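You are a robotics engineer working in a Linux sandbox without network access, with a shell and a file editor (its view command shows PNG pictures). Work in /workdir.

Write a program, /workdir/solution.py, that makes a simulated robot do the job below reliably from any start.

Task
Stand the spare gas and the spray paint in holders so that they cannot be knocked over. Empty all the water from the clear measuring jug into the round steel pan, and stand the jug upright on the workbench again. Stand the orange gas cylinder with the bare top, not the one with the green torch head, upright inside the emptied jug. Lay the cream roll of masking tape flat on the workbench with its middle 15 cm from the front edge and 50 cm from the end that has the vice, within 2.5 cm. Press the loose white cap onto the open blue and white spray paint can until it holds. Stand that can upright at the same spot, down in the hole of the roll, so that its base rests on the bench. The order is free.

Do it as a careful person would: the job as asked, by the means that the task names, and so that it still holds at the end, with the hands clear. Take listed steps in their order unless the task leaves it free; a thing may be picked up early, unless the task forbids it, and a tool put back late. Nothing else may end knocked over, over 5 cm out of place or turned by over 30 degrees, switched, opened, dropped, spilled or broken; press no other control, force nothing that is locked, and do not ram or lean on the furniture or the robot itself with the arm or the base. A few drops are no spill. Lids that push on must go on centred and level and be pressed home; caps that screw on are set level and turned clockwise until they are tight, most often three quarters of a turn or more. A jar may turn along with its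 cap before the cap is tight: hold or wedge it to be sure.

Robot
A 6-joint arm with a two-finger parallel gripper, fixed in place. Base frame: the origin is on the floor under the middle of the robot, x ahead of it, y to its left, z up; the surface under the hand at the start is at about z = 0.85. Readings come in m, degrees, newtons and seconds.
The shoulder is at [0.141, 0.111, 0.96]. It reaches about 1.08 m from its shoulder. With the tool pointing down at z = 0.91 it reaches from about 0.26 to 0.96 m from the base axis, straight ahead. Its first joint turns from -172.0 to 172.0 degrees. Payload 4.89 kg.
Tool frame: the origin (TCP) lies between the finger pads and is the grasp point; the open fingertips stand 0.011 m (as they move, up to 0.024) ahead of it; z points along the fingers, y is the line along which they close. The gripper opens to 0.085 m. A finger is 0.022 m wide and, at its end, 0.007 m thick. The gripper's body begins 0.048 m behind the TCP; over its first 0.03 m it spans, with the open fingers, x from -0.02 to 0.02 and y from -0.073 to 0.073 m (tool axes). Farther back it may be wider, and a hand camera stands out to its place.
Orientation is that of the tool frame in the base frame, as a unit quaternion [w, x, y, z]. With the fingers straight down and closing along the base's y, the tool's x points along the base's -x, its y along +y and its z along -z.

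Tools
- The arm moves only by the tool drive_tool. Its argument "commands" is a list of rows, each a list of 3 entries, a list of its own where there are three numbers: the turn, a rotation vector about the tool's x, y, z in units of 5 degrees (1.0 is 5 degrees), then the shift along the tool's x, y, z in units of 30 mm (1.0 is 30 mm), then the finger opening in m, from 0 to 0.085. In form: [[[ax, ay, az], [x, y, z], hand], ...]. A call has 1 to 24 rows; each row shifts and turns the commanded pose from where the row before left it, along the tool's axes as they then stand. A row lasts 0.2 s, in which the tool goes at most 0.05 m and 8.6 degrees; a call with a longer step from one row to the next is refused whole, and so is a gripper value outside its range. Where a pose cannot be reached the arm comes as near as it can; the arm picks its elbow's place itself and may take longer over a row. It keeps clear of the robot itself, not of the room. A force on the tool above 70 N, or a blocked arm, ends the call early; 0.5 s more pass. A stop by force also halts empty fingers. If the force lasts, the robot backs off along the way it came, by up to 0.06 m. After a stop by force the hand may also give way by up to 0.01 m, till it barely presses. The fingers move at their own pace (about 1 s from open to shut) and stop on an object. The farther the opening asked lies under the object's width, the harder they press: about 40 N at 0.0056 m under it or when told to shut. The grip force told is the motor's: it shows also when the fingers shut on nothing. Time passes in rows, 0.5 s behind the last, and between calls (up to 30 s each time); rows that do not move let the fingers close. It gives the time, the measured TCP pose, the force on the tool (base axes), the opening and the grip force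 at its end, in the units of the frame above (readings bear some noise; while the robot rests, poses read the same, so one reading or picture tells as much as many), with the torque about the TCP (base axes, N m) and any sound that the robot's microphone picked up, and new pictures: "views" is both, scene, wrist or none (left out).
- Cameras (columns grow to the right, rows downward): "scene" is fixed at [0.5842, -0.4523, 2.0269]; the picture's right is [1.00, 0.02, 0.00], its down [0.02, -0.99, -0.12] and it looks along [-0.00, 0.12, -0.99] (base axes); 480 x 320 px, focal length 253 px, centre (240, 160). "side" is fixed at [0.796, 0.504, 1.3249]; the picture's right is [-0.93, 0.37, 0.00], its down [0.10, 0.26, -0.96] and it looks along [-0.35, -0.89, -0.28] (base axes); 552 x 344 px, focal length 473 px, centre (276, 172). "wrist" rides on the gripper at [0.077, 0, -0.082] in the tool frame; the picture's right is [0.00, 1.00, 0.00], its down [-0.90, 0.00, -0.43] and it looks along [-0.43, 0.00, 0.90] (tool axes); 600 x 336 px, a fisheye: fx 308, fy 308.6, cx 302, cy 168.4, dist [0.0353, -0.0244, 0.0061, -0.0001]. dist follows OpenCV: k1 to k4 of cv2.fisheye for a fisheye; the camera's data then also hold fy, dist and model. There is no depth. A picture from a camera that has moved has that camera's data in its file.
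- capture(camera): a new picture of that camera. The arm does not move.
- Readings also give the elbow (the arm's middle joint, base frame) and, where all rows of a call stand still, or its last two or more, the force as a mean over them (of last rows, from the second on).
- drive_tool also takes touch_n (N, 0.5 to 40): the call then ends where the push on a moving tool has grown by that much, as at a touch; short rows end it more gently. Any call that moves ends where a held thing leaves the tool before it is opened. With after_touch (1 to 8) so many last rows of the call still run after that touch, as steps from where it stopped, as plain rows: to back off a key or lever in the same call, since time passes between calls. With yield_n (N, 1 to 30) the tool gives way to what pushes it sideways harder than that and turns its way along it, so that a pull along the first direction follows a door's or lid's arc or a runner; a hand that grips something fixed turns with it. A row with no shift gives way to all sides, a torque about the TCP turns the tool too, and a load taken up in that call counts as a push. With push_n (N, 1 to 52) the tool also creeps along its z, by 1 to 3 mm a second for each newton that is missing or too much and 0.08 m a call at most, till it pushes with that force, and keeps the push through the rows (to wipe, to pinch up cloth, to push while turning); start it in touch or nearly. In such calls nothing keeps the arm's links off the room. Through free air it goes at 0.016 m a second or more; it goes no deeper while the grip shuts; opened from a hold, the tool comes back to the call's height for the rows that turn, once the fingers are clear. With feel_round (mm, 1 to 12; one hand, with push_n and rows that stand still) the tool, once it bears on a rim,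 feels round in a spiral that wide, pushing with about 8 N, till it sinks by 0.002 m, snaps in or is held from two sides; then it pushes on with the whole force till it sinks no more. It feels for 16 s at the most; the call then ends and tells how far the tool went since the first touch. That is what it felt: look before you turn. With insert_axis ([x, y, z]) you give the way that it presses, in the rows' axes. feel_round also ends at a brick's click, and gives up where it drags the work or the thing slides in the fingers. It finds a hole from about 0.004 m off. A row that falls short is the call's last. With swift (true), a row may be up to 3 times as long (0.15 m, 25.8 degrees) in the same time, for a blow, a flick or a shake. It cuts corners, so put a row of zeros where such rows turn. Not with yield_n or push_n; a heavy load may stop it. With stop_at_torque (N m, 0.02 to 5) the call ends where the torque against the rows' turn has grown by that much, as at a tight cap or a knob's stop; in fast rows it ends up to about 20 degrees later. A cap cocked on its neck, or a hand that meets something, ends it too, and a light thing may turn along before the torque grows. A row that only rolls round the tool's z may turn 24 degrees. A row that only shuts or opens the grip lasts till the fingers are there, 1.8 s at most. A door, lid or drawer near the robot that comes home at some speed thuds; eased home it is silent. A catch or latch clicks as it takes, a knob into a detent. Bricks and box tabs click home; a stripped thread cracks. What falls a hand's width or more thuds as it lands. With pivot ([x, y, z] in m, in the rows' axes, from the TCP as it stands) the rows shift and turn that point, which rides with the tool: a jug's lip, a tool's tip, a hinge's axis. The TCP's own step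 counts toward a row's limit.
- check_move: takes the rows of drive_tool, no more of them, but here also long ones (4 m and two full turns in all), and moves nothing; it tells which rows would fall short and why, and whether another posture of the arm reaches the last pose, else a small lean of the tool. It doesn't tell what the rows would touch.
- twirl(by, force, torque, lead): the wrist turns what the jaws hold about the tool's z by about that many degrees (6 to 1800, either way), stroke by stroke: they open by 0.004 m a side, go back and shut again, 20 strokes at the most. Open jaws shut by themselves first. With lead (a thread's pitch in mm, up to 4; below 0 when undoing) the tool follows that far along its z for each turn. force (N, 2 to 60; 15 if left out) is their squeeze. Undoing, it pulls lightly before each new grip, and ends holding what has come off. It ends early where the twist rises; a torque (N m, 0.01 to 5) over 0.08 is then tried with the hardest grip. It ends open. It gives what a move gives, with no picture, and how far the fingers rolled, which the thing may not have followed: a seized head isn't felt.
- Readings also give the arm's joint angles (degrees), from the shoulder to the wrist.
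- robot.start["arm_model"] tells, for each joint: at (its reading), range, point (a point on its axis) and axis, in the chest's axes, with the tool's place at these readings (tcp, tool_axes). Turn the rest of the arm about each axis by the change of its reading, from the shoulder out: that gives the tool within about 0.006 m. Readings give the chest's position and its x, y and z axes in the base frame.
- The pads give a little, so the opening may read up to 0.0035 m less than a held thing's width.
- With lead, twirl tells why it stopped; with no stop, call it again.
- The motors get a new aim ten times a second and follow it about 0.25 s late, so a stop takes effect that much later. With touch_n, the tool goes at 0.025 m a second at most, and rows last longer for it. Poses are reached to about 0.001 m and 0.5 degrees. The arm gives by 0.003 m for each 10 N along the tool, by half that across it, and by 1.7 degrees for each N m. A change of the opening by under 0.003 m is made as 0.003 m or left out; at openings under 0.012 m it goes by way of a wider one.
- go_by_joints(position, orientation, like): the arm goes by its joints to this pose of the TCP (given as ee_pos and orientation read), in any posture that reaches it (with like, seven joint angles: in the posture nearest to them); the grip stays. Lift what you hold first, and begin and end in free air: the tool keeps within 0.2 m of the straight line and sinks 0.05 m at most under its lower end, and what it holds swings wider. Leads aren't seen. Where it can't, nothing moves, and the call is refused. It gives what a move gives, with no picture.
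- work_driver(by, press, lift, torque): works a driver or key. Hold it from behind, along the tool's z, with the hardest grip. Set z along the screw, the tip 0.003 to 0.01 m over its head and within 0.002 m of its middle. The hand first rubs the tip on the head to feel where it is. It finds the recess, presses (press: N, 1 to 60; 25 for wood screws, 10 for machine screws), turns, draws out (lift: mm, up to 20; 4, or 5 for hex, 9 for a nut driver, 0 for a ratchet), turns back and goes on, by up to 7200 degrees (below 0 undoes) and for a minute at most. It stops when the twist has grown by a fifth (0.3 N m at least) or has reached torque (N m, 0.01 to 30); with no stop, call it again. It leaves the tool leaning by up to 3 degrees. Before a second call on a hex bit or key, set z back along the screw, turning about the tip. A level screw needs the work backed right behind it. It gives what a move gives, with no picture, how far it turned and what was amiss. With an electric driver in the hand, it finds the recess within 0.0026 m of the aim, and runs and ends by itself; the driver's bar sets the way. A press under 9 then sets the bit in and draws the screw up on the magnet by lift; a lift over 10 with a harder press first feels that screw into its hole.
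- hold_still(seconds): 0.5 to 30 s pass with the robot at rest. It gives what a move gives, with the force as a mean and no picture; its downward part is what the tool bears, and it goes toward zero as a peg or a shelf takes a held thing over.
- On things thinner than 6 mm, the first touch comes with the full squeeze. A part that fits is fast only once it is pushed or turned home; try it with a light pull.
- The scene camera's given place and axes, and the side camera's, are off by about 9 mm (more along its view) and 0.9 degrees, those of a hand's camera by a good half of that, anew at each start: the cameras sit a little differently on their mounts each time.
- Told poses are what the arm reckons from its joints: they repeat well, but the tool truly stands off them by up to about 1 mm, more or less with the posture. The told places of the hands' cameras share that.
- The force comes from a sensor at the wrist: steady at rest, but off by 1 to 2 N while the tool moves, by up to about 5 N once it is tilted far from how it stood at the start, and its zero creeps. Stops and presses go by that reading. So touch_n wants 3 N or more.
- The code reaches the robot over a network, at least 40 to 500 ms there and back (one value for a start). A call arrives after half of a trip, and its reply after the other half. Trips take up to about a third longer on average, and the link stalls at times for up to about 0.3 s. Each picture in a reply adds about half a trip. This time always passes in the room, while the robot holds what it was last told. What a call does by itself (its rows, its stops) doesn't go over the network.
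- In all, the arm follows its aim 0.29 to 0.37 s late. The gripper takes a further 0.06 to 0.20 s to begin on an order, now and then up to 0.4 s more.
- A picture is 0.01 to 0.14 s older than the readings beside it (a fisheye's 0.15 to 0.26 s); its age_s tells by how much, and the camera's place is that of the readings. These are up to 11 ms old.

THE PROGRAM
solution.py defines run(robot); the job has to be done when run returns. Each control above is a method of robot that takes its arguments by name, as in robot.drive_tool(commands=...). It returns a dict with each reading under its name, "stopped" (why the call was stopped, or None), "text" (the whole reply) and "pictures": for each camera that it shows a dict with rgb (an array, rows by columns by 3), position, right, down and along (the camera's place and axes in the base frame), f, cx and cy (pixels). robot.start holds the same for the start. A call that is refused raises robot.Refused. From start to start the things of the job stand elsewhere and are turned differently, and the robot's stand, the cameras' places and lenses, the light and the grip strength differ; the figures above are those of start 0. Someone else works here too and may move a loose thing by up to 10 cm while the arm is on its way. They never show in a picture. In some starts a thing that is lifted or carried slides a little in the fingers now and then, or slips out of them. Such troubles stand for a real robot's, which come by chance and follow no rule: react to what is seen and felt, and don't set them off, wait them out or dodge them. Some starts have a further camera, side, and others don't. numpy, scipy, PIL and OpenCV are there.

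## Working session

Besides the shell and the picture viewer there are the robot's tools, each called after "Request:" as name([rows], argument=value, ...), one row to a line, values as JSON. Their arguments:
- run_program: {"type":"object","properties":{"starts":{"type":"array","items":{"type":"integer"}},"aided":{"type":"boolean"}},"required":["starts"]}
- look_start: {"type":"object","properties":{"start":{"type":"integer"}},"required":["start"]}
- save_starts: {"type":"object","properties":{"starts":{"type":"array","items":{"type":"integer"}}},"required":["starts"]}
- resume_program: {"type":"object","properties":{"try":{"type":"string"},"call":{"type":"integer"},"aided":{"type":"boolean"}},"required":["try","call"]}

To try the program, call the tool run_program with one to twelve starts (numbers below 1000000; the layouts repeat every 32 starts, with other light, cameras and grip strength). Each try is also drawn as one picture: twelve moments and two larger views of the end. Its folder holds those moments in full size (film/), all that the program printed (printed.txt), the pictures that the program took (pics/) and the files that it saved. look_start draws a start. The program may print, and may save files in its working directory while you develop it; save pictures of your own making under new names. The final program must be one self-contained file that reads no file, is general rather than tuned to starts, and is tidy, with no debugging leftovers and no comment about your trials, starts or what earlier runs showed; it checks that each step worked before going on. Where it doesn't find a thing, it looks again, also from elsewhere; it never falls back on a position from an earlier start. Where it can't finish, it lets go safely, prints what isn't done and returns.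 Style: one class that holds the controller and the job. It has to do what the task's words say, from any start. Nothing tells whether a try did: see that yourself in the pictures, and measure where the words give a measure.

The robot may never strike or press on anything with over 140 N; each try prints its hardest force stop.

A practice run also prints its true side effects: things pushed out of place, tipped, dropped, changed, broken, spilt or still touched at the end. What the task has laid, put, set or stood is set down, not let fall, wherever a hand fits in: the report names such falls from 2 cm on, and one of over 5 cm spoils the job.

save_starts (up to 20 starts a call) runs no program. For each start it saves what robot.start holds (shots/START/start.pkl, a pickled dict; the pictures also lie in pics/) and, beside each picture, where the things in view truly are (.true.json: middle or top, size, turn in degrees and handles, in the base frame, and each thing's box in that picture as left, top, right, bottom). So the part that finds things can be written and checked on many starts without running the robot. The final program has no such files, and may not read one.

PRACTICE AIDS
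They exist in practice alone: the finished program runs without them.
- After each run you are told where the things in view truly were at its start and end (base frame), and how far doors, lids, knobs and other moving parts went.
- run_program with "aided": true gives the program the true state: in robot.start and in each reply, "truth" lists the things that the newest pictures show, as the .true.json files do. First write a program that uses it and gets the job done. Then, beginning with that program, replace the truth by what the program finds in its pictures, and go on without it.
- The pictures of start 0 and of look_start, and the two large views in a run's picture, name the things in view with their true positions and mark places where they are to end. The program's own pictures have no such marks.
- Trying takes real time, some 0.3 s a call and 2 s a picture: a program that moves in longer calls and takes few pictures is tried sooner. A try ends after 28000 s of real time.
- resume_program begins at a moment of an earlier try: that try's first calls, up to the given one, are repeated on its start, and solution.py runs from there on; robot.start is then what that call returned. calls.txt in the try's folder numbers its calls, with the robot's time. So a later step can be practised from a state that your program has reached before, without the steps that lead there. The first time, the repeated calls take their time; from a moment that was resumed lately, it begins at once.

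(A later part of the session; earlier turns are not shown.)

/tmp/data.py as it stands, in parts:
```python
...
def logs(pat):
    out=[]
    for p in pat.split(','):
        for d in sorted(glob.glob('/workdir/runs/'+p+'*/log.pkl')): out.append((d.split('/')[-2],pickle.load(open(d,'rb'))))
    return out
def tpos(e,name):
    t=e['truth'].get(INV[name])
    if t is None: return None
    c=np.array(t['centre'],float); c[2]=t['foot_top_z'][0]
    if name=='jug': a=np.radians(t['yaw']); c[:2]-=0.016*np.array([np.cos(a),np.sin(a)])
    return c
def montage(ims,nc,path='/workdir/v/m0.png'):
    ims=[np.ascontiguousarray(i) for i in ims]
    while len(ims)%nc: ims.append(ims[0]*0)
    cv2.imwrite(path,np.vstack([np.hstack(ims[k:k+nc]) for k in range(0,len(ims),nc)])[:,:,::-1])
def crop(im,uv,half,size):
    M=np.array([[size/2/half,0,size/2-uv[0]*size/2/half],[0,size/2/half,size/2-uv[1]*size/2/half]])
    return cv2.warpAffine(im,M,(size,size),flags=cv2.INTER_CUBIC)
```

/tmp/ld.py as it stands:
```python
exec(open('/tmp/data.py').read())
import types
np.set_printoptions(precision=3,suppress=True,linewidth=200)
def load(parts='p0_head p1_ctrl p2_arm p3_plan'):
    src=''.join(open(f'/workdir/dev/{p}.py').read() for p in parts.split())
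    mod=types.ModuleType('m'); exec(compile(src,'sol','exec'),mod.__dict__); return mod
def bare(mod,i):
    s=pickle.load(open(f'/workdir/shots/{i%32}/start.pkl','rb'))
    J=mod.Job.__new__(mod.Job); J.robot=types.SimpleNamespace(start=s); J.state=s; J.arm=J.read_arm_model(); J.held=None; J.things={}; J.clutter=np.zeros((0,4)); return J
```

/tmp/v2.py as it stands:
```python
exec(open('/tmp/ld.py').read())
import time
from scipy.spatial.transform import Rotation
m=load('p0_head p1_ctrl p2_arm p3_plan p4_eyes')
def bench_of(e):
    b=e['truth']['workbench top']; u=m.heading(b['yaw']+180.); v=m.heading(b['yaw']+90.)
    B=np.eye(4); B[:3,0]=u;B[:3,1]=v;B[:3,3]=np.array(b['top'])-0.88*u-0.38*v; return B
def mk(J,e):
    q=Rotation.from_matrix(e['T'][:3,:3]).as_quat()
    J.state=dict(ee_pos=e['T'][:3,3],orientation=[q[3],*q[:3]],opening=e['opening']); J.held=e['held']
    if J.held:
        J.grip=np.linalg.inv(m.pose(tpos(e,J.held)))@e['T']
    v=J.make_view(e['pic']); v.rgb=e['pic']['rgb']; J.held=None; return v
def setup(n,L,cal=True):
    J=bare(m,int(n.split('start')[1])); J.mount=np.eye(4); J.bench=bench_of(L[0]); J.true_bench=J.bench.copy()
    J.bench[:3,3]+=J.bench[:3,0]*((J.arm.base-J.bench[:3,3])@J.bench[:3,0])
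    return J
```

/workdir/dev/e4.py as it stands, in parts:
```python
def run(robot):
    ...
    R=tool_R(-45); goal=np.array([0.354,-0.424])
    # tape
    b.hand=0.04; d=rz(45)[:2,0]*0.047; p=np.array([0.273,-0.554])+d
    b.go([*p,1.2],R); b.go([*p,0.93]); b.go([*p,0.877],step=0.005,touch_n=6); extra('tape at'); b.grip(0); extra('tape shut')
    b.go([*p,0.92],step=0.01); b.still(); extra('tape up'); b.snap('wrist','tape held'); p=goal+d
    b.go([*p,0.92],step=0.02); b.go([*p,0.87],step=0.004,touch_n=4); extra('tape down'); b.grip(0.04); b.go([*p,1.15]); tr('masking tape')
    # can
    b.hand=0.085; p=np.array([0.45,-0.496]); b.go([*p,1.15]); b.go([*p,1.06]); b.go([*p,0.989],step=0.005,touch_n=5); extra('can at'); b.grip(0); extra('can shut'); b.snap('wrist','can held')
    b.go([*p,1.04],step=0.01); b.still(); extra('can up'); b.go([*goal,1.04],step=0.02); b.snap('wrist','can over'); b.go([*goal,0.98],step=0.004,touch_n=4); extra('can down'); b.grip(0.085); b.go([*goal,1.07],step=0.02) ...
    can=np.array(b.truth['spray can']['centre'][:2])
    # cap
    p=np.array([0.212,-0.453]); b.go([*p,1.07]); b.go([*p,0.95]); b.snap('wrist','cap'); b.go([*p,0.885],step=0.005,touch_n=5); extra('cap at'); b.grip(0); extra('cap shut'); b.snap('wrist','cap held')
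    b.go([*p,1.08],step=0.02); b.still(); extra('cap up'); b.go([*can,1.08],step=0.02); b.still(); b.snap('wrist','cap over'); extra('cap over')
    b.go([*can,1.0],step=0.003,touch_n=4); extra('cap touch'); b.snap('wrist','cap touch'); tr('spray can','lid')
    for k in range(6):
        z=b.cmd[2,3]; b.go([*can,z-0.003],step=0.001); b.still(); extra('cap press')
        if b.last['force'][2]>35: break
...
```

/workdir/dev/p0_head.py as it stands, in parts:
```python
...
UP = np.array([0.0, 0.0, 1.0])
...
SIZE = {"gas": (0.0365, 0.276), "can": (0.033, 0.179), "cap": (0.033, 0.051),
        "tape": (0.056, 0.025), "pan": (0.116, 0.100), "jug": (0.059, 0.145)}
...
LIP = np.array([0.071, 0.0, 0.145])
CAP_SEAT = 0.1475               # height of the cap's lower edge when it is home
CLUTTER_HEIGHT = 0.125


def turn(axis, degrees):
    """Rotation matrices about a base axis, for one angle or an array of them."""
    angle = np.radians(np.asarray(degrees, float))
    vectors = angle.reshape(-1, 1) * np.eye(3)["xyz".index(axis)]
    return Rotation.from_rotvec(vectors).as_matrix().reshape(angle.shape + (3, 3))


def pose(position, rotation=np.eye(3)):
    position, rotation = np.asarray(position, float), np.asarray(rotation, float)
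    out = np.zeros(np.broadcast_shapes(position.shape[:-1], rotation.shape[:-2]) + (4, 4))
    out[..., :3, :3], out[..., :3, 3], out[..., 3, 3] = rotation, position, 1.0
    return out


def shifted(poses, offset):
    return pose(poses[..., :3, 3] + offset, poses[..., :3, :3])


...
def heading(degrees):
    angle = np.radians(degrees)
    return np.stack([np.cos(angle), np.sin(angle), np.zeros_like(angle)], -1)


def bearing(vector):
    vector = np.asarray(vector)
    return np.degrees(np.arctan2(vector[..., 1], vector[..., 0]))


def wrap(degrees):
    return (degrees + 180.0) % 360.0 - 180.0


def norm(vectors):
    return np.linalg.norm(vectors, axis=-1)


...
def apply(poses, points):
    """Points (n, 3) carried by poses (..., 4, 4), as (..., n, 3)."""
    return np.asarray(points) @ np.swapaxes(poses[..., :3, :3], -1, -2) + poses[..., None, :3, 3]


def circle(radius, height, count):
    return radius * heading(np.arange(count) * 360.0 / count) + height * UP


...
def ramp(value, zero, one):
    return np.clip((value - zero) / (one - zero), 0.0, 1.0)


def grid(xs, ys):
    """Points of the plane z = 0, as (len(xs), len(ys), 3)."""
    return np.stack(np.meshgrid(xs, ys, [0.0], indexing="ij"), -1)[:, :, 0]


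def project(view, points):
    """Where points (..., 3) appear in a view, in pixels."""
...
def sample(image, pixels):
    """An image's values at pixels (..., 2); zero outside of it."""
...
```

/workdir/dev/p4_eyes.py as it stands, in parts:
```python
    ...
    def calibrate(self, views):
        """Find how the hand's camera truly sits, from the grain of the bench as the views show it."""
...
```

View /workdir/v/m0.png

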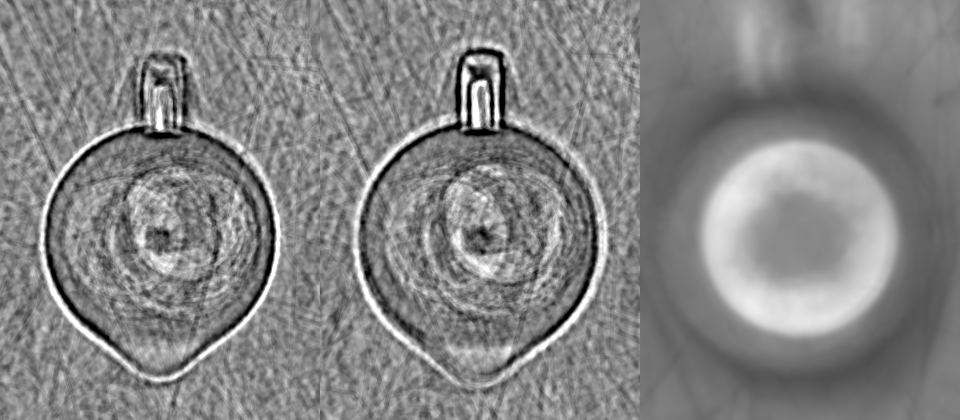

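```bash
cd /workdir/dev; python3 - <<'E'
p=open('p0_head.py').read()
p=p.replace('''CLUTTER_HEIGHT = 0.125
''','''CLUTTER_HEIGHT = 0.125

# How things look. PATCHES: rings of radius and height that show a colour (weight > 0) or don't.
# PROFILE: radius and height along the outline. RIMS: circles that show as edges from above.
GREY, PALE, ORANGE, WOOD = range(4)
PATCHES = {
    "gas": [(0.022, 0.222, ORANGE, 0.6), (0.022, 0.19, ORANGE, 0.4), (0.05, 0.24, ORANGE, -0.4)],
    "can": [(0.005, 0.175, GREY, 0.3), (0.013, 0.16, GREY, 0.3), (0.026, 0.15, GREY, 0.4), (0.043, 0.15, GREY, -0.7)],
    "cap": [(0.012, 0.051, PALE, 0.3), (0.026, 0.051, PALE, 0.4), (0.02, 0.051, GREY, 0.3), (0.045, 0.045, PALE, -0.9)],
    "tape": [(0.047, 0.025, PALE, 1.0), (0.027, 0.025, PALE, -0.5), (0.068, 0.02, PALE, -0.5)],
    "pan": [(0.04, 0.1, GREY, 0.3), (0.08, 0.1, GREY, 0.3), (0.106, 0.1, GREY, 0.4), (0.128, 0.1, GREY, -0.7)],
    "jug": [(0.02, 0.02, GREY, 0.4), (0.04, 0.02, GREY, 0.6), (0.075, 0.02, GREY, -0.8)]}
PROFILE = {"gas": [(0.0365, 0.0), (0.0365, 0.222), (0.0345, 0.234), (0.029, 0.245), (0.02, 0.253), (0.012, 0.257)],
           "can": [(0.033, 0.0), (0.033, 0.145), (0.027, 0.156), (0.016, 0.165)],
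           "cap": [(0.033, 0.0), (0.033, 0.047), (0.03, 0.051)]}
RIMS = {"gas": [(0.012, 0.276)], "can": [(0.033, 0.145), (0.016, 0.165)], "cap": [(0.0315, 0.05)],
        "tape": [(0.056, 0.025), (0.038, 0.025)], "pan": [(0.115, 0.1)], "jug": [(0.0485, 0.003)]}
''')
p+='''def spaced(line, count):
    """Points at even distances along a line of points, and the line's direction at each."""
    run = np.r_[0.0, np.cumsum(norm(np.diff(line, axis=0)))]
    ends = np.stack([np.interp(np.linspace(0.0, run[-1], count + 1), run, column) for column in line.T], -1)
    return (ends[1:] + ends[:-1]) / 2, np.diff(ends, axis=0)


'''
open('p0_head.py','w').write(p)
E
cat > p5_find.py <<'E'
    # ------------------------------------------------------------------ finding things

    def colours(self, view):
        """How grey, pale, orange and like the bench each pixel is, and the mask, as one image."""
        if not hasattr(view, "colours"):
            light, red, yellow = np.moveaxis(view.tone - self.wood[view.on_hand], -1, 0)
            dull = -(0.87 * red + 0.5 * yellow)
            grey = ramp(dull, 0.08, 0.18)
            pale = ramp(light + dull, 0.2, 0.5) * ramp(dull, 0.04, 0.12)
            orange = ramp(red, 0.2, 0.35) * ramp(yellow, 0.1, 0.2)
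            wood = ramp(dull, 0.15, 0.1) * ramp(red, 0.25, 0.15) * ramp(yellow - 0.1 * red, -0.07, -0.04) * ramp(abs(light), 0.7, 0.45)
            view.colours = (np.dstack([grey, pale, orange, wood, np.ones_like(wood)]) * view.seen[..., None]).astype(np.float32)
        return view.colours

    def colour_match(self, name, views, centres):
        """How well the colours around each of the centres (n, 3) suit a thing standing there."""
        patches = PATCHES[name]
        points = centres[:, None, None] + np.array([circle(radius, height, 12) for radius, height, _, _ in patches])
        sums = sum(sample(self.colours(view), project(view, points)).sum(2) for view in views)
        return sum(weight * (sums[:, index, colour] + (weight < 0)) / (sums[:, index, -1] + 2.0)
                   for index, (_, _, colour, weight) in enumerate(patches))

    @staticmethod
    def edges(name, view, frame):
        """Points in a thing's frame where the view should show an edge, in runs of four, and the way across."""
        eye = apply(np.linalg.inv(frame), view.place[None, :3, 3])[0]
        lines = [(circle(radius, height, 48)[np.arange(49) % 48], 8 + int(radius * 300), UP) for radius, height in RIMS[name]]
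        if name == "jug":
            angles = np.arange(-165.0, 166.0, 5.0)
            radii = np.interp(abs(angles), [0, 10, 20, 30], [0.07, 0.067, 0.0615, 0.059])
            lines.append((radii[:, None] * heading(angles) + LIP[2] * UP, 48, UP))
            lines += [(np.array([[-0.064, side, 0.135], [-0.092, side, 0.135]]), 4, UP) for side in (-0.0105, 0.0105)]
        if name in PROFILE:
            surface = np.concatenate([circle(radius, height, 72) for radius, height in PROFILE[name]])
            rays, forward = surface - eye, SIZE[name][1] / 2 * UP - eye
            flat = rays @ np.linalg.svd(forward[None])[2][1:].T / (rays @ forward)[:, None]
            order = cv2.convexHull(flat.astype(np.float32), returnPoints=False).ravel()
            lines.append((surface[np.r_[order, order[0]]], 40, None))
        points, across = [], []
        for line, runs, facing in lines:
            at, along = spaced(line, 4 * runs)
            normal = np.cross(along, at - eye if facing is None else facing)
            points.append(at)
            across.append(normal / norm(normal)[:, None] * norm(at - eye)[:, None] / view.focal[0])
        return np.concatenate(points), np.concatenate(across)

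    def edge_match(self, name, views, frame, frames, blur):
        """How clearly the views show a thing's edges, for each of the frames near `frame`."""
        total, count = 0.0, 8.0
        for view in views:
            points, across = self.edges(name, view, frame)
            wide = np.clip(blur / np.median(norm(across)), 1.5, 6.0)
            tone = cv2.GaussianBlur(view.tone, (0, 0), wide / 3.0) if wide > 2.0 else view.tone
            pixels = project(view, apply(frames, np.concatenate([points - wide * across, points, points + wide * across])))
            shape = (len(frames), 3, -1, 4)
            values = sample(tone, pixels).reshape(*shape, 3).mean(3) * [1.0, 2.0, 2.0]
            seen = sample(view.seen, pixels).reshape(shape).min((1, 3))
            strength = norm(np.diff(values, axis=1)).sum(1)
            total += (seen * np.log1p(strength / 0.03)).sum(1)
            count += seen.sum(1)
        return total / count

    def fit(self, name, views, frame, any_turn=False):
        """The frame near this one that suits the edges best, and how far it stands out from its neighbours."""
        turns = np.arange(0.0, 360.0, 6.0) if any_turn else np.arange(-6.0, 7.0, 3.0)
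        for step, count, angles in ((0.003, 5, [0.0]), (0.0015, 1, turns), (0.0012, 3, [-3.0, 0.0, 3.0]), (0.0004, 2, np.arange(-2.0, 3.0))):
            offsets = grid(*[step * np.arange(-count, count + 1)] * 2).reshape(-1, 1, 3)
            frames = pose(frame[:3, 3] + offsets, frame[:3, :3] @ turn("z", angles if name == "jug" else [0.0])).reshape(-1, 4, 4)
            scores = self.edge_match(name, views, frame, frames, step)
            frame = frames[np.argmax(scores)]
        around = self.edge_match(name, views, frame, shifted(frame, circle(0.012, 0.0, 12)), step)
        return frame, scores.max() - np.median(around)

    def find(self, name, views, centres, count=3):
        """The likeliest frames for a thing among these centres (n, 3), best first, each with its score."""
        colour = self.colour_match(name, views, centres)
        found = []
        for _ in range(count):
            best = centres[np.argmax(colour)]
            frame, edge = self.fit(name, views, pose(best), any_turn=True)
            found.append(SimpleNamespace(frame=frame, edge=edge, colour=self.colour_match(name, views, frame[None, :3, 3])[0]))
            colour = np.where(norm(centres - best) < 0.025, -np.inf, colour)
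        return sorted(found, key=lambda item: -(item.edge + item.colour))

E
cat >> /tmp/v2.py <<'E'
m=load('p0_head p1_ctrl p2_arm p3_plan p4_eyes p5_find')
M=pickle.load(open('/tmp/mounts.pkl','rb'))
def tframe(e,name):
    t=e['truth'][INV[name]]; return m.pose(tpos(e,name),m.turn('z',t['yaw']+180 if name=='jug' else 0))
def ready(n,L):
    J=setup(n,L); J.mount=M[n]
    V=[mk(J,e) for e in L if e['tag']=='survey']
    P=m.apply(J.bench,m.grid(np.arange(-.4,.8,.011),np.arange(.03,.73,.011)).reshape(-1,3))
    J.wood={}
    for oh in (True,False):
        J.wood[oh]=np.median(np.concatenate([m.sample(v.tone,m.project(v,P))[m.sample(v.seen,m.project(v,P))>.99] for v in V if v.on_hand==oh]),0)
    return J,[v for v in V if v.on_hand],[v for v in V if not v.on_hand]
E
cat > /tmp/t6.py <<'E'
exec(open('/tmp/v2.py').read())
for n,L in logs(sys.argv[1]):
    J,V,S=ready(n,L); e=[e for e in L if e['tag']=='survey'][-1]
    C=m.apply(J.true_bench,m.grid(np.arange(.03,1.4,.01),np.arange(.02,.74,.01)).reshape(-1,3)); out=n[4:].replace('start',''); t=time.time()
    for name in m.SIZE:
        f=J.find(name,V,C); T=tframe(e,name); d=[np.linalg.norm(x.frame[:2,3]-T[:2,3]) for x in f]
        alt=[x for x,k in zip(f,d) if k>0.03]
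        out+=f" |{name} {d[0]*1000:.1f} {f[0].edge:.2f} {f[0].colour:.2f}"+(f" ({alt[0].edge:.2f} {alt[0].colour:.2f})" if alt else '')
        if name=='jug': out+=f" y{m.wrap(m.bearing(f[0].frame[:3,0])-m.bearing(T[:3,0])):.0f}"
    print(out,round(time.time()-t))
E
python3 /tmp/t6.py 011
```

```text
10 |gas 2.4 1.14 0.75 |can 278.8 0.25 0.50 (0.25 0.50) |cap 1.1 1.38 0.89 (0.52 0.78) |tape 1.9 1.28 0.86 (0.19 0.21) |pan 1.8 1.04 0.92 |jug 0.5 0.52 0.71 (0.16 0.58) y0 4
11 |gas 1.7 1.02 0.69 |can 2.1 0.63 0.62 (0.35 0.57) |cap 1.9 1.25 0.88 (0.52 0.74) |tape 1.9 1.37 0.94 (0.12 0.09) |pan 1.9 1.01 0.91 |jug 1.2 0.41 0.63 (0.31 0.46) y1 4
12 |gas 0.1 0.94 0.70 |can 2.0 0.72 0.62 (0.33 0.64) |cap 0.9 1.33 0.88 (0.61 0.78) |tape 1.9 1.44 0.93 (0.20 0.26) |pan 0.2 1.13 0.94 |jug 0.8 0.52 0.67 (0.34 0.51) y0 4
13 |gas 1.5 1.13 0.65 |can 0.9 0.71 0.59 (0.21 0.67) |cap 1.9 1.35 0.88 (0.48 0.75) |tape 2.9 1.31 0.92 (0.19 0.32) |pan 0.6 1.04 0.89 |jug 0.9 0.50 0.52 (0.24 0.51) y0 4
14 |gas 0.7 1.02 0.72 |can 153.0 0.29 0.46 (0.29 0.46) |cap 1.4 1.37 0.88 (0.57 0.71) |tape 0.7 1.39 0.94 (0.10 0.11) |pan 3.2 1.08 0.91 |jug 2.4 0.48 0.68 (0.30 0.46) y0 3
15 |gas 3.8 0.94 0.74 (0.39 0.50) |can 3.3 0.79 0.63 (0.24 0.66) |cap 2.9 1.22 0.86 (0.41 0.62) |tape 2.8 1.40 0.94 (0.18 0.31) |pan 3.1 0.87 0.92 |jug 2.4 0.54 0.69 (0.18 0.58) y0 3
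16 |gas 1.4 1.02 0.72 |can 202.7 0.37 0.51 (0.37 0.51) |cap 1.1 1.34 0.88 (0.50 0.77) |tape 0.7 1.51 0.94 (0.06 0.19) |pan 4.5 0.91 0.91 |jug 1.8 0.54 0.58 (0.12 0.71) y0 4
17 |gas 0.9 1.12 0.69 |can 1.6 0.80 0.57 (0.51 0.65) |cap 1.1 1.42 0.79 (0.29 0.62) |tape 1.5 1.53 0.95 (0.18 0.05) |pan 1.2 1.00 0.91 |jug 1.3 0.47 0.68 (0.24 0.48) y0 4
18 |gas 0.5 1.04 0.73 |can 0.4 0.73 0.61 (0.19 0.67) |cap 0.1 1.38 0.88 (0.51 0.84) |tape 0.8 1.54 0.94 (0.16 0.29) |pan 3.2 1.00 0.91 |jug 580.9 0.19 0.68 (0.19 0.68) y-80 3
19 |gas 1.9 1.02 0.70 |can 1.4 0.61 0.59 (0.30 0.68) |cap 2.0 1.24 0.88 (0.55 0.79) |tape 1.9 1.45 0.94 (0.30 0.17) |pan 1.4 0.95 0.90 |jug 502.8 0.15 0.58 (0.15 0.58) y156 3
8 |gas 1.5 1.07 0.64 |can 1.6 0.77 0.61 (0.24 0.58) |cap 1.2 1.33 0.89 (0.59 0.82) |tape 1.2 1.39 0.88 (0.19 0.27) |pan 3.7 0.91 0.89 |jug 0.3 0.49 0.68 (0.30 0.54) y0 3
9 |gas 2.2 1.10 0.74 |can 3.8 0.81 0.65 (0.18 0.67) |cap 3.0 1.34 0.86 (0.49 0.77) |tape 3.2 1.43 0.93 (0.11 -0.04) |pan 2.5 1.06 0.92 |jug 1.7 0.52 0.56 (0.17 0.70) y0 4
```

```bash
cd /workdir; cat > /tmp/t7.py <<'E'
exec(open('/tmp/v2.py').read())
import collections
R=collections.defaultdict(list); rng=np.random.default_rng(0)
for n,L in logs(sys.argv[1]):
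    J,V,S=ready(n,L)
    for i,e in enumerate(L):
        w=e['tag'].split()
        if e['cam']!='wrist': continue
        if w[0] in('refresh','locate'): name=w[1]
        elif e['tag']=='can over': name='tape'
        else: continue
        if len(sys.argv)>2 and name not in sys.argv[2]: continue
        if INV[name] not in e['seen']: continue
        T=tframe(e,name); v=mk(J,e)
        C=T[:3,3]+m.grid(*[np.arange(-.12,.121,.006)]*2).reshape(-1,3)+np.r_[rng.uniform(-.03,.03,2),0]
        f=J.find(name,[v],C); d=[np.linalg.norm(x.frame[:2,3]-T[:2,3]) for x in f]
        alt=[x for x,k in zip(f,d) if k>0.015]
        level=e['T'][2,2]>-.7
        key=e['tag']+(' level' if level else '')+(' held' if e['held'] else '')+(' up' if T[2,3]>.9 else '')+(' end' if name in('tape','gas') and w[0]=='locate' else '')
        loc=(f[0].frame[:3,3]-T[:3,3])@e['T'][:3,:3]
        yaw=m.wrap(m.bearing(f[0].frame[:3,0])-m.bearing(T[:3,0]))
        R[key].append([d[0]*1000,loc[0]*1000+loc[2]*1000*level,loc[1]*1000,f[0].edge,f[0].colour,alt[0].edge if alt else 0,alt[0].colour if alt else 0,abs(yaw)])
        if d[0]>0.005 and not (level and name=='jug'): print('BAD',n,i,key,np.round(R[key][-1],2))
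for k,v in sorted(R.items()):
    v=np.array(v); g=v[v[:,0]<15]
    if len(g): print(f"{k:22s} n{len(v)} ok{len(g)} err med {np.median(g[:,0]):.1f} max {g[:,0].max():.1f} bias {g[:,1].mean():.1f} {g[:,2].mean():.1f} edge {g[:,3].min():.2f}/{np.median(g[:,3]):.2f} col {g[:,4].min():.2f}/{np.median(g[:,4]):.2f} alt edge {np.median(v[:,5]):.2f}/{v[:,5].max():.2f} col {v[:,6].max():.2f} yaw {g[:,7].max():.0f}")
    else: print(k,'none',len(v))
E
time python3 /tmp/t7.py 009,010,011
```

```text
BAD 009_start1 8 refresh jug [11.84 -8.5  -8.24  0.52  0.55  0.33  0.54 91.  ]
BAD 009_start1 44 refresh can held [33.07 33.07  0.06  0.59  0.5   0.59  0.5   0.  ]
BAD 010_start2 39 refresh can held [30.69 30.65  1.39  1.02  0.45  1.02  0.45  0.  ]
BAD 010_start3 7 refresh jug [ 5.58 -5.58 -0.13  0.48  0.64  0.15  0.44 54.  ]
BAD 010_start3 8 refresh jug [11.32 -9.77 -5.72  0.34  0.56  0.18  0.62 86.  ]
BAD 010_start3 39 refresh can held [29.93 29.91  1.29  0.89  0.48  0.89  0.48  0.  ]
BAD 010_start4 33 refresh can held [30.52 30.5   1.08  0.97  0.48  0.97  0.48  0.  ]
BAD 010_start5 25 refresh can [87.05 33.01 80.55  0.24  0.63  0.24  0.63  0.  ]
BAD 010_start5 28 refresh can [105.2   67.49 -80.69   0.3    0.51   0.3    0.51   0.  ]
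BAD 010_start5 33 refresh can held [30.87 30.8   2.07  0.87  0.45  0.87  0.45  0.  ]
BAD 010_start6 33 refresh can held [31.21 31.21 -0.73  0.73  0.44  0.73  0.44  0.  ]
BAD 010_start7 7 refresh jug [  5.61  -4.53  -3.31   0.74   0.8    0.39   0.13 112.  ]
BAD 011_start10 24 refresh jug [  8.18  -7.24  -3.8    0.64   0.8    0.     0.   102.  ]
BAD 011_start10 25 refresh jug [ 32.4  -30.21 -11.73   0.19   0.77   0.19   0.77 150.  ]
BAD 011_start10 55 refresh can [102.3   46.62 -91.06   0.24   0.46   0.24   0.46   0.  ]
BAD 011_start10 60 refresh can held [31.62 31.6   1.14  0.63  0.5   0.63  0.5   0.  ]
BAD 011_start11 36 refresh can held [28.01 27.98  1.41  0.89  0.44  0.89  0.44  0.  ]
BAD 011_start12 36 refresh can held [33.07 33.07 -0.14  0.74  0.49  0.74  0.49  0.  ]
BAD 011_start13 43 refresh can held [27.32 27.29  1.19  0.9   0.44  0.9   0.44  0.  ]
BAD 011_start14 8 refresh jug [  6.23  -4.96  -3.76   0.51   0.79   0.39   0.4  134.  ]
BAD 011_start14 22 refresh gas level [5.2  2.11 1.01 1.36 0.69 0.85 0.68 0.  ]
BAD 011_start14 42 refresh can held [32.72 32.72 -0.06  0.62  0.45  0.62  0.45  0.  ]
BAD 011_start15 15 refresh gas level [5.27 1.2  4.37 1.08 0.66 0.81 0.64 0.  ]
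BAD 011_start15 38 refresh can held [31.44 30.96  5.47  0.86  0.53  0.86  0.53  0.  ]
BAD 011_start16 21 refresh gas level [55.98 17.63 22.45  0.27  0.21  0.27  0.21  0.  ]
BAD 011_start16 26 refresh gas level [5.08 1.59 0.62 1.31 0.71 0.49 0.71 0.  ]
BAD 011_start16 46 refresh can held [31.85 31.85 -0.34  0.76  0.52  0.76  0.52  0.  ]
BAD 011_start17 15 refresh gas level [ 68.85  23.27 -21.96   0.26   0.17   0.26   0.17   0.  ]
BAD 011_start17 16 refresh gas level [14.38  4.9   3.52  0.27  0.1   0.2   0.15  0.  ]
BAD 011_start17 41 refresh can held [6.53 6.52 0.34 0.88 0.01 0.2  0.46 0.  ]
BAD 011_start18 8 refresh jug [ 8.   -7.12  3.64  0.55  0.8   0.    0.   76.  ]
BAD 011_start18 9 refresh jug [ 9.45 -8.67  3.76  0.4   0.58  0.34  0.6  59.  ]
BAD 011_start18 46 refresh can held [30.95 30.95 -0.04  0.98  0.45  0.98  0.45  0.  ]
BAD 011_start19 15 refresh gas level [5.68 2.11 2.33 0.97 0.76 0.49 0.74 0.  ]
BAD 011_start19 36 refresh can held [29.91 29.85  1.81  0.86  0.5   0.86  0.5   0.  ]
BAD 011_start8 8 refresh jug [ 7.37 -6.89 -2.61  0.7   0.79  0.    0.    1.  ]
BAD 011_start8 44 refresh can held [30.25 30.23 -0.93  0.88  0.49  0.88  0.49  0.  ]
BAD 011_start9 43 refresh can held [30.95 30.92  1.38  0.92  0.43  0.92  0.43  0.  ]
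can over held          n19 ok19 err med 1.2 max 3.8 bias -0.4 0.9 edge 1.46/1.57 col 0.19/0.38 alt edge 0.34/0.39 col 0.12 yaw 0
locate can             n1 ok1 err med 1.8 max 1.8 bias -1.6 0.9 edge 0.75/0.75 col 0.51/0.51 alt edge 0.00/0.00 col 0.00 yaw 0
locate gas end         n12 ok12 err med 1.9 max 2.9 bias -0.7 1.2 edge 1.04/1.24 col 0.53/0.56 alt edge 0.00/0.22 col 0.25 yaw 0
locate jug             n51 ok51 err med 1.8 max 3.6 bias 0.1 -0.0 edge 0.56/0.74 col 0.45/0.62 alt edge 0.26/0.46 col 0.67 yaw 7
locate tape end        n12 ok12 err med 1.3 max 3.0 bias -0.1 1.1 edge 0.88/0.92 col 0.24/0.29 alt edge 0.14/0.25 col 0.15 yaw 0
refresh can            n58 ok55 err med 2.1 max 4.2 bias -1.2 1.2 edge 0.74/0.99 col 0.38/0.46 alt edge 0.30/0.77 col 0.64 yaw 0
refresh can held       n18 ok1 err med 6.5 max 6.5 bias 6.5 0.3 edge 0.88/0.88 col 0.01/0.01 alt edge 0.86/1.02 col 0.53 yaw 0
refresh cap            n38 ok38 err med 1.8 max 4.1 bias -0.7 1.4 edge 1.30/1.47 col 0.38/0.72 alt edge 0.19/0.54 col 0.21 yaw 0
refresh cap up         n18 ok18 err med 1.9 max 3.7 bias -1.0 1.3 edge 1.26/1.29 col 0.51/0.64 alt edge 0.32/0.43 col 0.48 yaw 0
refresh gas            n2 ok2 err med 1.5 max 1.5 bias 1.4 0.4 edge 0.84/0.93 col 0.53/0.57 alt edge 0.30/0.30 col 0.72 yaw 0
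refresh gas level      n42 ok40 err med 2.2 max 14.4 bias 0.9 1.0 edge 0.27/1.16 col -0.06/0.68 alt edge 0.44/0.85 col 0.75 yaw 0
refresh jug            n20 ok19 err med 4.6 max 11.8 bias -3.9 -1.0 edge 0.34/0.62 col 0.45/0.58 alt edge 0.25/0.39 col 0.77 yaw 179
refresh jug level      n19 ok7 err med 4.3 max 9.6 bias 0.4 -0.3 edge 0.33/0.38 col 0.06/0.13 alt edge 0.22/0.49 col 0.35 yaw 169
refresh tape           n62 ok62 err med 1.4 max 4.1 bias -0.5 1.1 edge 1.51/1.72 col 0.08/0.67 alt edge 0.32/0.59 col 0.13 yaw 0
real	0m40.953s
user	0m40.984s
sys	0m2.005s
```

```bash
cd /workdir; cat > /tmp/t8.py <<'E'
exec(open('/tmp/v2.py').read())
ims=[];Y=[]
for n,L in logs('009,010,011'):
    J,V,S=ready(n,L)
    for i,e in enumerate(L):
        if e['tag']=='locate jug':
            T=tframe(e,'jug'); v=mk(J,e)
            f,s=J.fit('jug',[v],m.pose(T[:3,3]+[.004,-.005,0]),True)
            yaw=m.wrap(m.bearing(f[:3,0])-m.bearing(T[:3,0])); he=(m.apply(f,[[-.095,0,0]])-m.apply(T,[[-.095,0,0]]))[0]@T[:3,:3]
            Y.append([yaw,*(he[:2]*1000)])
            if abs(yaw)>2.5:
                print(n,i,yaw.round(),he.round(4),s)
                c=m.project(v,T[:3,3]+[0,0,.12]); im=crop(v.rgb,c,150,400); P,_=J.edges('jug',v,f)
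                for p in (m.project(v,m.apply(f,P))-c)*400/300+200: cv2.circle(im,tuple(p.round().astype(int)),0,(0,255,0))
                ims.append(im)
        if e['tag'] in('can lifted','cap lifted'):
            name=e['held']; T=tframe(e,name); e2=dict(e); e2['held']=None; v=mk(J,e2)
            f,s=J.fit(name,[v],T)
            print(n[4:],name,((f[:3,3]-e['T'][:3,3])@e['T'][:3,:3]*1000)[:2].round(1),'true',((T[:3,3]-e['T'][:3,3])@e['T'][:3,:3]*1000)[:2].round(1),round(s,1),end=' | ' if name=='can' else '\n')
Y=np.array(Y); print(Y.mean(0),Y.std(0),abs(Y).max(0))
montage(ims[:6],3)
E
python3 /tmp/t8.py
```

```text
009_start1 12 -174.0 [0.189 0.008 0.   ] 0.6860801414014941
start1 can [-3.8  0.9] true [-0.2  0.7] 0.9 | start1 can [-3.3  0.5] true [ 0.  -0.1] 1.1 | start1 cap [-1.5  0.7] true [0.8 0.3] 1.2
start2 can [-1.5  1.7] true [0.7 0. ] 0.9 | start2 cap [-0.6  1.7] true [-0.2  0.2] 1.1
start3 can [-2.2  0.2] true [-0.2 -0.1] 0.9 | start3 cap [-1.3  0.3] true [-0.1  0.3] 1.0
start4 can [-2.1 -0. ] true [-0.3  0.1] 1.1 | start4 cap [-1.   0.2] true [-0.3  0.2] 1.2
start5 can [-0.6  1.4] true [1.  0.1] 1.1 | start5 cap [-0.9  0.9] true [-0.1  0.2] 1.2
start6 can [-2.6  0.5] true [-0.3  0.9] 1.0 | start6 cap [-0.  -0.1] true [ 1.5 -0.5] 1.1
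start10 can [-2.9  2.2] true [-0.3  0.7] 1.0 | start10 cap [-1.1  1.5] true [-0.3  0. ] 1.1
011_start11 14 7.0 [ 0.002 -0.014  0.   ] 0.922410099176024
start11 can [-2.9  1.7] true [-0.4 -0.3] 1.0 | start11 cap [-1.5  2.1] true [-0.4 -0.6] 1.1
start12 can [-3.  1.] true [0.5 0.1] 1.2 | start12 cap [-1.4  0.9] true [ 0.9 -0.2] 1.1
start13 can [-3.7  1.5] true [0.4 0.4] 1.1 | start13 can [-2.5  0.9] true [ 0.5 -0.5] 1.1 | start13 cap [-2.   1.5] true [0.1 0.5] 1.2
start14 can [-4.9  0.9] true [-1.   0.1] 1.0 | start14 cap [-2.6  0.7] true [-0.7 -1.2] 1.1
start15 can [1.1 3.6] true [ 2.5 -0.2] 1.1 | start15 cap [0.5 3.4] true [ 0.2 -0. ] 1.1
start16 can [-1.7 -0. ] true [-0.9 -1.3] 0.9 | start16 cap [0.5 0.6] true [0.9 0.2] 1.1
start17 can [-2.8  1. ] true [ 0.2 -0.2] 1.1 | start17 cap [-1.8  1.6] true [-0.4  0.3] 1.2
start18 can [-2.7  0.1] true [-0.7 -0.4] 1.2 | start18 cap [-0.4  0.8] true [0.  0.4] 1.1
start19 can [-2.8  2. ] true [-0.4 -0. ] 1.1 | start19 cap [-0.1  1.9] true [ 0.7 -0.4] 1.0
011_start8 13 -7.0 [0.001 0.012 0.   ] 0.5653580571417399
start8 can [-2.4  2.8] true [0.  1.1] 1.1 | start8 cap [-0.9  2. ] true [0.2 0.1] 1.1
start9 can [-3.3  2.7] true [ 0.2 -0.2] 1.1 | start9 cap [-1.7  2.8] true [-0.6 -0.6] 1.1
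start9 cap [-1.3  2.4] true [-0.4 -0.2] 1.1
[-3.549  3.051  0.031] [24.154 26.301  2.908] [174.    188.791  13.635]
```

```bash
cd /workdir; cat > /tmp/t9.py <<'E'
exec(open('/tmp/v2.py').read())
out=[]
for n,L in logs('010,011'):
    J,V,S=ready(n,L); row=[]
    ks=[i for i,e in enumerate(L) if e['tag']=='cap lifted']
    if not ks: continue
    k=ks[0]; kc=[i for i,e in enumerate(L) if e['tag']=='refresh can'][0]
    for tags in (('survey',),('survey','locate jug'),('survey','locate jug','refresh tape')):
        J.mount=np.eye(4)
        V=[mk(J,e) for e in L[:kc] if e['cam']=='wrist' and e['tag'] in tags]; J.calibrate(V)
        e=L[k]; T=tframe(e,'cap'); e2=dict(e); e2['held']=None; f,s=J.fit('cap',[mk(J,e2)],T)
        row+=list(((f[:3,3]-e['T'][:3,3])@e['T'][:3,:3]*1000)[:2]-[((T[:3,3]-e['T'][:3,3])@e['T'][:3,:3]*1000)[0],0])
        e=[e for e in L[:k] if e['tag']=='refresh cap'][-1]; T=tframe(e,'cap'); f,s=J.fit('cap',[mk(J,e)],T)
        row+=list(((f[:3,3]-T[:3,3])@e['T'][:3,:3]*1000)[:2])
    out.append(row); print(n,np.round(row,1),J.dbg[0],J.dbg[2].round(2))
print(np.mean(out,0).round(1)); print(np.std(out,0).round(1))
E
time python3 /tmp/t9.py
```

```text
010_start2 [-0.4  1.7 -0.4  1.5 -0.4  1.7 -0.4  1.5 -0.1  1.7  0.4  1.5] 5045 0.84
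010_start3 [-1.2  0.3 -1.1 -0.  -0.8 -0.1 -1.1 -0.  -0.8 -0.4 -0.7 -0.4] 4439 1.02
010_start4 [-0.7  0.2 -0.4 -0.4 -0.4 -0.2 -0.  -0.8 -0.4 -0.2 -0.4 -0.7] 5471 0.54
010_start5 [-0.8  0.9 -0.8  1.1 -0.4  0.9 -0.4  1.1 -0.4  0.9 -0.4  0.7] 4314 0.67
010_start6 [-1.5 -0.1 -0.8 -0.4 -1.1 -0.5 -0.4 -0.8 -1.2 -0.5 -0.4 -0.7] 5868 0.59
011_start10 [-0.8  1.5 -1.1  1.5  0.3  1.1  0.4  0.7  0.3  1.1  0.4  0.7] 14131 0.48
011_start11 [-1.1  2.1 -1.5  1.9 -1.5  1.7 -1.9  1.5 -0.8  0.9 -0.4  0.7] 4908 0.75
011_start12 [-2.3  0.9 -1.5  1.1 -1.6  0.6 -0.8  0.7 -0.8  0.2 -0.   0.4] 12409 0.47
011_start13 [-2.1  1.5 -1.6  1.2 -2.5  1.6 -2.   1.3 -1.5  0.9 -1.3  0.8] 10658 0.45
011_start14 [-1.9  0.7 -1.5  1.9 -1.2  0.7 -0.8  1.9 -0.8  0.3 -0.8  1.5] 11097 0.62
011_start15 [ 0.3  3.4 -0.   4.1  0.   3.4 -0.   4.1 -0.4  2.6 -0.4  3.4] 4755 0.91
011_start16 [-0.4  0.6  0.4  0.4 -0.4  1.3  0.4  0.7  0.   0.9  0.7  0.8] 15853 0.63
011_start17 [-1.3  1.6 -1.8  1.3 -1.6  1.9 -1.8  1.3 -0.8  1.6 -1.1  1.1] 14441 0.4
011_start18 [-0.4  0.8 -0.8  0.4 -0.4  0.4 -0.8 -0.  -0.4  0.4 -0.4 -0. ] 9985 0.63
011_start19 [-0.8  1.9  0.   2.2 -0.4  1.1  0.4  1.5  0.   0.7  0.7  1.5] 3696 0.83
011_start8 [-1.1  2.   0.   1.5 -0.8  1.6  0.4  1.1 -0.8  0.9  0.   0.8] 8271 0.6
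011_start9 [-1.1  2.8 -1.1  2.6 -1.5  2.4 -1.5  3.  -1.1  2.4 -1.1  2.6] 6391 0.55
[-1.   1.3 -0.8  1.3 -0.9  1.2 -0.6  1.1 -0.6  0.9 -0.3  0.9]
[0.7 0.9 0.7 1.1 0.7 1.  0.8 1.2 0.5 0.9 0.6 1. ]
real	2m40.742s
user	4m10.710s
sys	0m10.137s
```

```bash
cd /workdir; cat > /tmp/t10.py <<'E'
exec(open('/tmp/v2.py').read())
import itertools
D={}
for n,L in logs('010,011'):
    J,V,S=ready(n,L)
    ks=[i for i,e in enumerate(L) if e['tag']=='cap lifted']
    if not ks: continue
    kc=[i for i,e in enumerate(L) if e['tag']=='refresh can'][0]
    J.mount=np.eye(4); ids=[i for i,e in enumerate(L[:kc]) if e['cam']=='wrist' and e['tag'] in ('survey','locate jug','refresh tape')]
    V=[mk(J,L[i]) for i in ids]
    plane=m.apply(J.bench,m.grid(np.arange(-0.8,0.9,0.0013),np.arange(0,.76,0.0013))); sift=cv2.SIFT_create(contrastThreshold=0.008); F=[]
    for view in V:
        px=m.project(view,plane); steep=(view.place[2,3]-.85)/m.norm(plane-view.place[:3,3])>.55
        mask=cv2.erode(((m.sample(view.seen,px)>.99)&steep).astype(np.uint8),np.ones((9,9)))
        pts,marks=sift.detectAndCompute(m.sample(view.grey,px),mask); at=m.sample(plane.astype(np.float32),np.array([p.pt for p in pts]))
        F.append((at,marks,m.project(view,at)))
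    rows=[]
    for a,b in itertools.combinations(range(len(V)),2):
        for x,y in cv2.BFMatcher().knnMatch(F[a][1],F[b][1],k=2):
            if x.distance<.75*y.distance and m.norm(F[a][0][x.queryIdx]-F[b][0][x.trainIdx])<.03: rows.append([a,b,*F[a][2][x.queryIdx],*F[b][2][x.trainIdx]])
    D[n]=dict(ids=ids,tags=[L[i]['tag'] for i in ids],places=np.array([v.place for v in V]),rows=np.array(rows),focal=V[0].focal,centre=V[0].centre,lens=V[0].lens,k=ks[0])
pickle.dump(D,open('/tmp/pairs.pkl','wb'))
E
time python3 /tmp/t10.py; cat > /tmp/t11.py <<'E'
exec(open('/tmp/v2.py').read())
from scipy.optimize import least_squares
D=pickle.load(open('/tmp/pairs.pkl','rb'))
def mount(v): return m.pose(v[:3],Rotation.from_rotvec(v[3:6]).as_matrix())
def solve(d,free,use,cap=150):
    r=d['rows']; ok=np.array([t in use for t in d['tags']]); r=r[ok[r[:,0].astype(int)]&ok[r[:,1].astype(int)]]
    key=r[:,0]*100+r[:,1]; rng=np.random.default_rng(0); r=np.concatenate([rng.permutation(r[key==k])[:cap] for k in np.unique(key)])
    idx=r[:,:2].astype(int); px=r[:,2:].reshape(-1,2,2)
    def full(x):
        v=np.zeros(11); v[free]=x; return v
    def res(x):
        v=full(x); q=(px-d['centre']-v[6:8]*300)/(d['focal']*(1+v[8])); td=m.norm(q); t=td.copy()
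        for _ in range(4): t=td/np.polyval(d['lens'],t*t)/(1+v[9]*t*t)
        ray=np.concatenate([q*(np.sin(t)/td)[...,None],np.cos(t)[...,None]],-1)
        P=(d['places']@mount(v))[idx]; way=(P[...,:3,:3]@ray[...,None])[...,0]; s=P[...,:3,3]
        h=s+way*(.85+v[10]-s[...,2:])/way[...,2:]
        return np.r_[1000*(h[:,0,:2]-h[:,1,:2]).ravel(),x/.01]
    x=np.zeros(len(free))
    for loss in('soft_l1','cauchy'): x=least_squares(res,x,loss=loss,f_scale=.5,x_scale=.01).x
    return full(x),np.median(abs(res(x)))
ALL=('survey','locate jug','refresh tape')
cfg=[(list(range(6)),ALL),(list(range(9)),ALL),(list(range(6))+[10],ALL),(list(range(11)),ALL),(list(range(9)),('survey',))]
out=[];V=[]
for n,L in logs('010,011'):
    if n not in D: continue
    d=D[n]; J=setup(n,L); row=[]; vs=[]
    for free,use in cfg:
        v,r=solve(d,free,use); J.mount=mount(v); vs.append(v)
        e=L[d['k']]; T=tframe(e,'cap'); e2=dict(e); e2['held']=None; w=mk(J,e2); w.centre=w.centre+v[6:8]*300; w.focal=w.focal*(1+v[8]); f,s=J.fit('cap',[w],T)
        row+=list(((f[:3,3]-e['T'][:3,3])@e['T'][:3,:3]*1000)[:2]-[((T[:3,3]-e['T'][:3,3])@e['T'][:3,:3]*1000)[0],0])+[r]
    out.append(row); print(n,np.round(row,2),(vs[3][6:]*[300,300,100,100,1000]).round(2))
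print(np.mean(out,0).round(2)); print(np.std(out,0).round(2))
E
time python3 /tmp/t11.py
```

```text
010_start2 [-0.1   1.72  0.85 -0.1   1.32  0.84 -0.1   1.72  0.85 -0.1   1.32  0.84 -0.8   1.72  0.91] [ 0.01 -0.08 -0.16 -0.03  0.28]
010_start3 [-0.8  -0.44  1.01 -1.1  -0.54  0.99 -0.8  -0.44  1.01 -1.1  -0.54  0.99 -1.9   0.26  1.08] [-0.65  0.36 -0.31  0.13 -0.57]
010_start4 [-0.8  -0.22  0.54 -0.7  -0.22  0.54 -0.4  -0.22  0.53 -0.7  -0.22  0.54 -1.5   0.18  0.55] [-0.09  0.43 -0.06 -0.   -0.61]
010_start5 [-0.4   0.5   0.65 -0.4   0.6   0.65  0.    0.6   0.65  0.    0.6   0.64 -0.8   0.9   0.68] [ 0.78  0.01 -0.04  0.   -1.43]
010_start6 [-1.2  -0.5   0.58 -1.2  -0.9   0.58 -1.1  -0.5   0.58 -1.1  -0.9   0.57 -1.5  -0.1   0.65] [-0.86  0.17  0.01 -0.09  0.59]
011_start10 [ 0.3   1.1   0.48  0.3   1.1   0.47  0.7   0.8   0.46  0.7   0.7   0.46 -1.19  1.9   0.58] [-0.44  0.29  0.05 -0.04  1.28]
011_start11 [-0.4   0.87  0.74 -0.4   0.87  0.73 -0.4   0.87  0.71 -0.8   0.87  0.71 -1.89  2.37  0.7 ] [-0.34  0.08 -0.07  0.03  1.53]
011_start12 [-0.8   0.16  0.47 -1.2  -0.24  0.46 -0.8  -0.24  0.46 -0.8  -0.24  0.46 -2.6   0.86  0.46] [-0.09  0.5   0.05 -0.    1.17]
011_start13 [-1.45  0.91  0.45 -1.55  0.52  0.44 -1.55  0.52  0.42 -1.94  0.62  0.42 -2.41  1.57  0.44] [-0.1   0.32 -0.02 -0.05  1.38]
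011_start14 [-0.8  -0.09  0.6  -1.2   0.31  0.59 -0.8  -0.09  0.6  -1.2   0.31  0.59 -1.91  1.01  0.6 ] [ 0.6  -0.25 -0.17 -0.02 -0.01]
011_start15 [-0.39  2.59  0.9  -1.08  2.99  0.88 -0.39  2.59  0.9  -1.19  2.59  0.89 -0.38  3.69  0.9 ] [ 0.22  0.29 -0.22  0.06  0.42]
011_start16 [ 0.    0.57  0.57 -0.4   0.57  0.57  0.    0.57  0.57 -0.8   0.57  0.57 -2.3   0.57  0.51] [-0.2  -0.48 -0.25  0.06 -0.43]
011_start17 [-0.57  1.27  0.39 -1.06  1.34  0.39 -0.57  1.27  0.39 -1.06  1.34  0.38 -2.4   2.12  0.36] [-0.25  0.03 -0.13 -0.02 -0.03]
011_start18 [-0.4   0.14  0.63 -0.7   0.04  0.62 -0.4   0.44  0.63 -0.8   0.04  0.62 -1.1   0.84  0.62] [-0.59  0.44 -0.17 -0.01  0.3 ]
011_start19 [ 0.    0.72  0.81 -0.4   1.12  0.8   0.    0.72  0.81 -0.4   1.12  0.8  -1.9   1.82  0.9 ] [-0.08  0.18 -0.09 -0.04  0.68]
011_start8 [-1.21  0.93  0.59 -1.5   0.82  0.58 -1.1   0.83  0.59 -1.5   0.82  0.58 -1.91  2.02  0.58] [-0.17  0.37 -0.22  0.06  0.23]
011_start9 [-1.1   2.44  0.55 -1.9   2.44  0.55 -1.1   2.44  0.55 -1.9   2.44  0.54 -2.3   2.84  0.58] [ 0.41  0.65 -0.12  0.    0.6 ]
[-0.59  0.75  0.64 -0.86  0.71  0.63 -0.52  0.7   0.63 -0.86  0.67  0.62 -1.69  1.45  0.65]
[0.47 0.88 0.17 0.56 0.97 0.16 0.53 0.88 0.17 0.64 0.91 0.17 0.63 0.98 0.19]
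real	1m7.857s
user	1m43.931s
sys	0m4.284s

real	0m22.376s
user	0m43.643s
sys	0m0.471s
```

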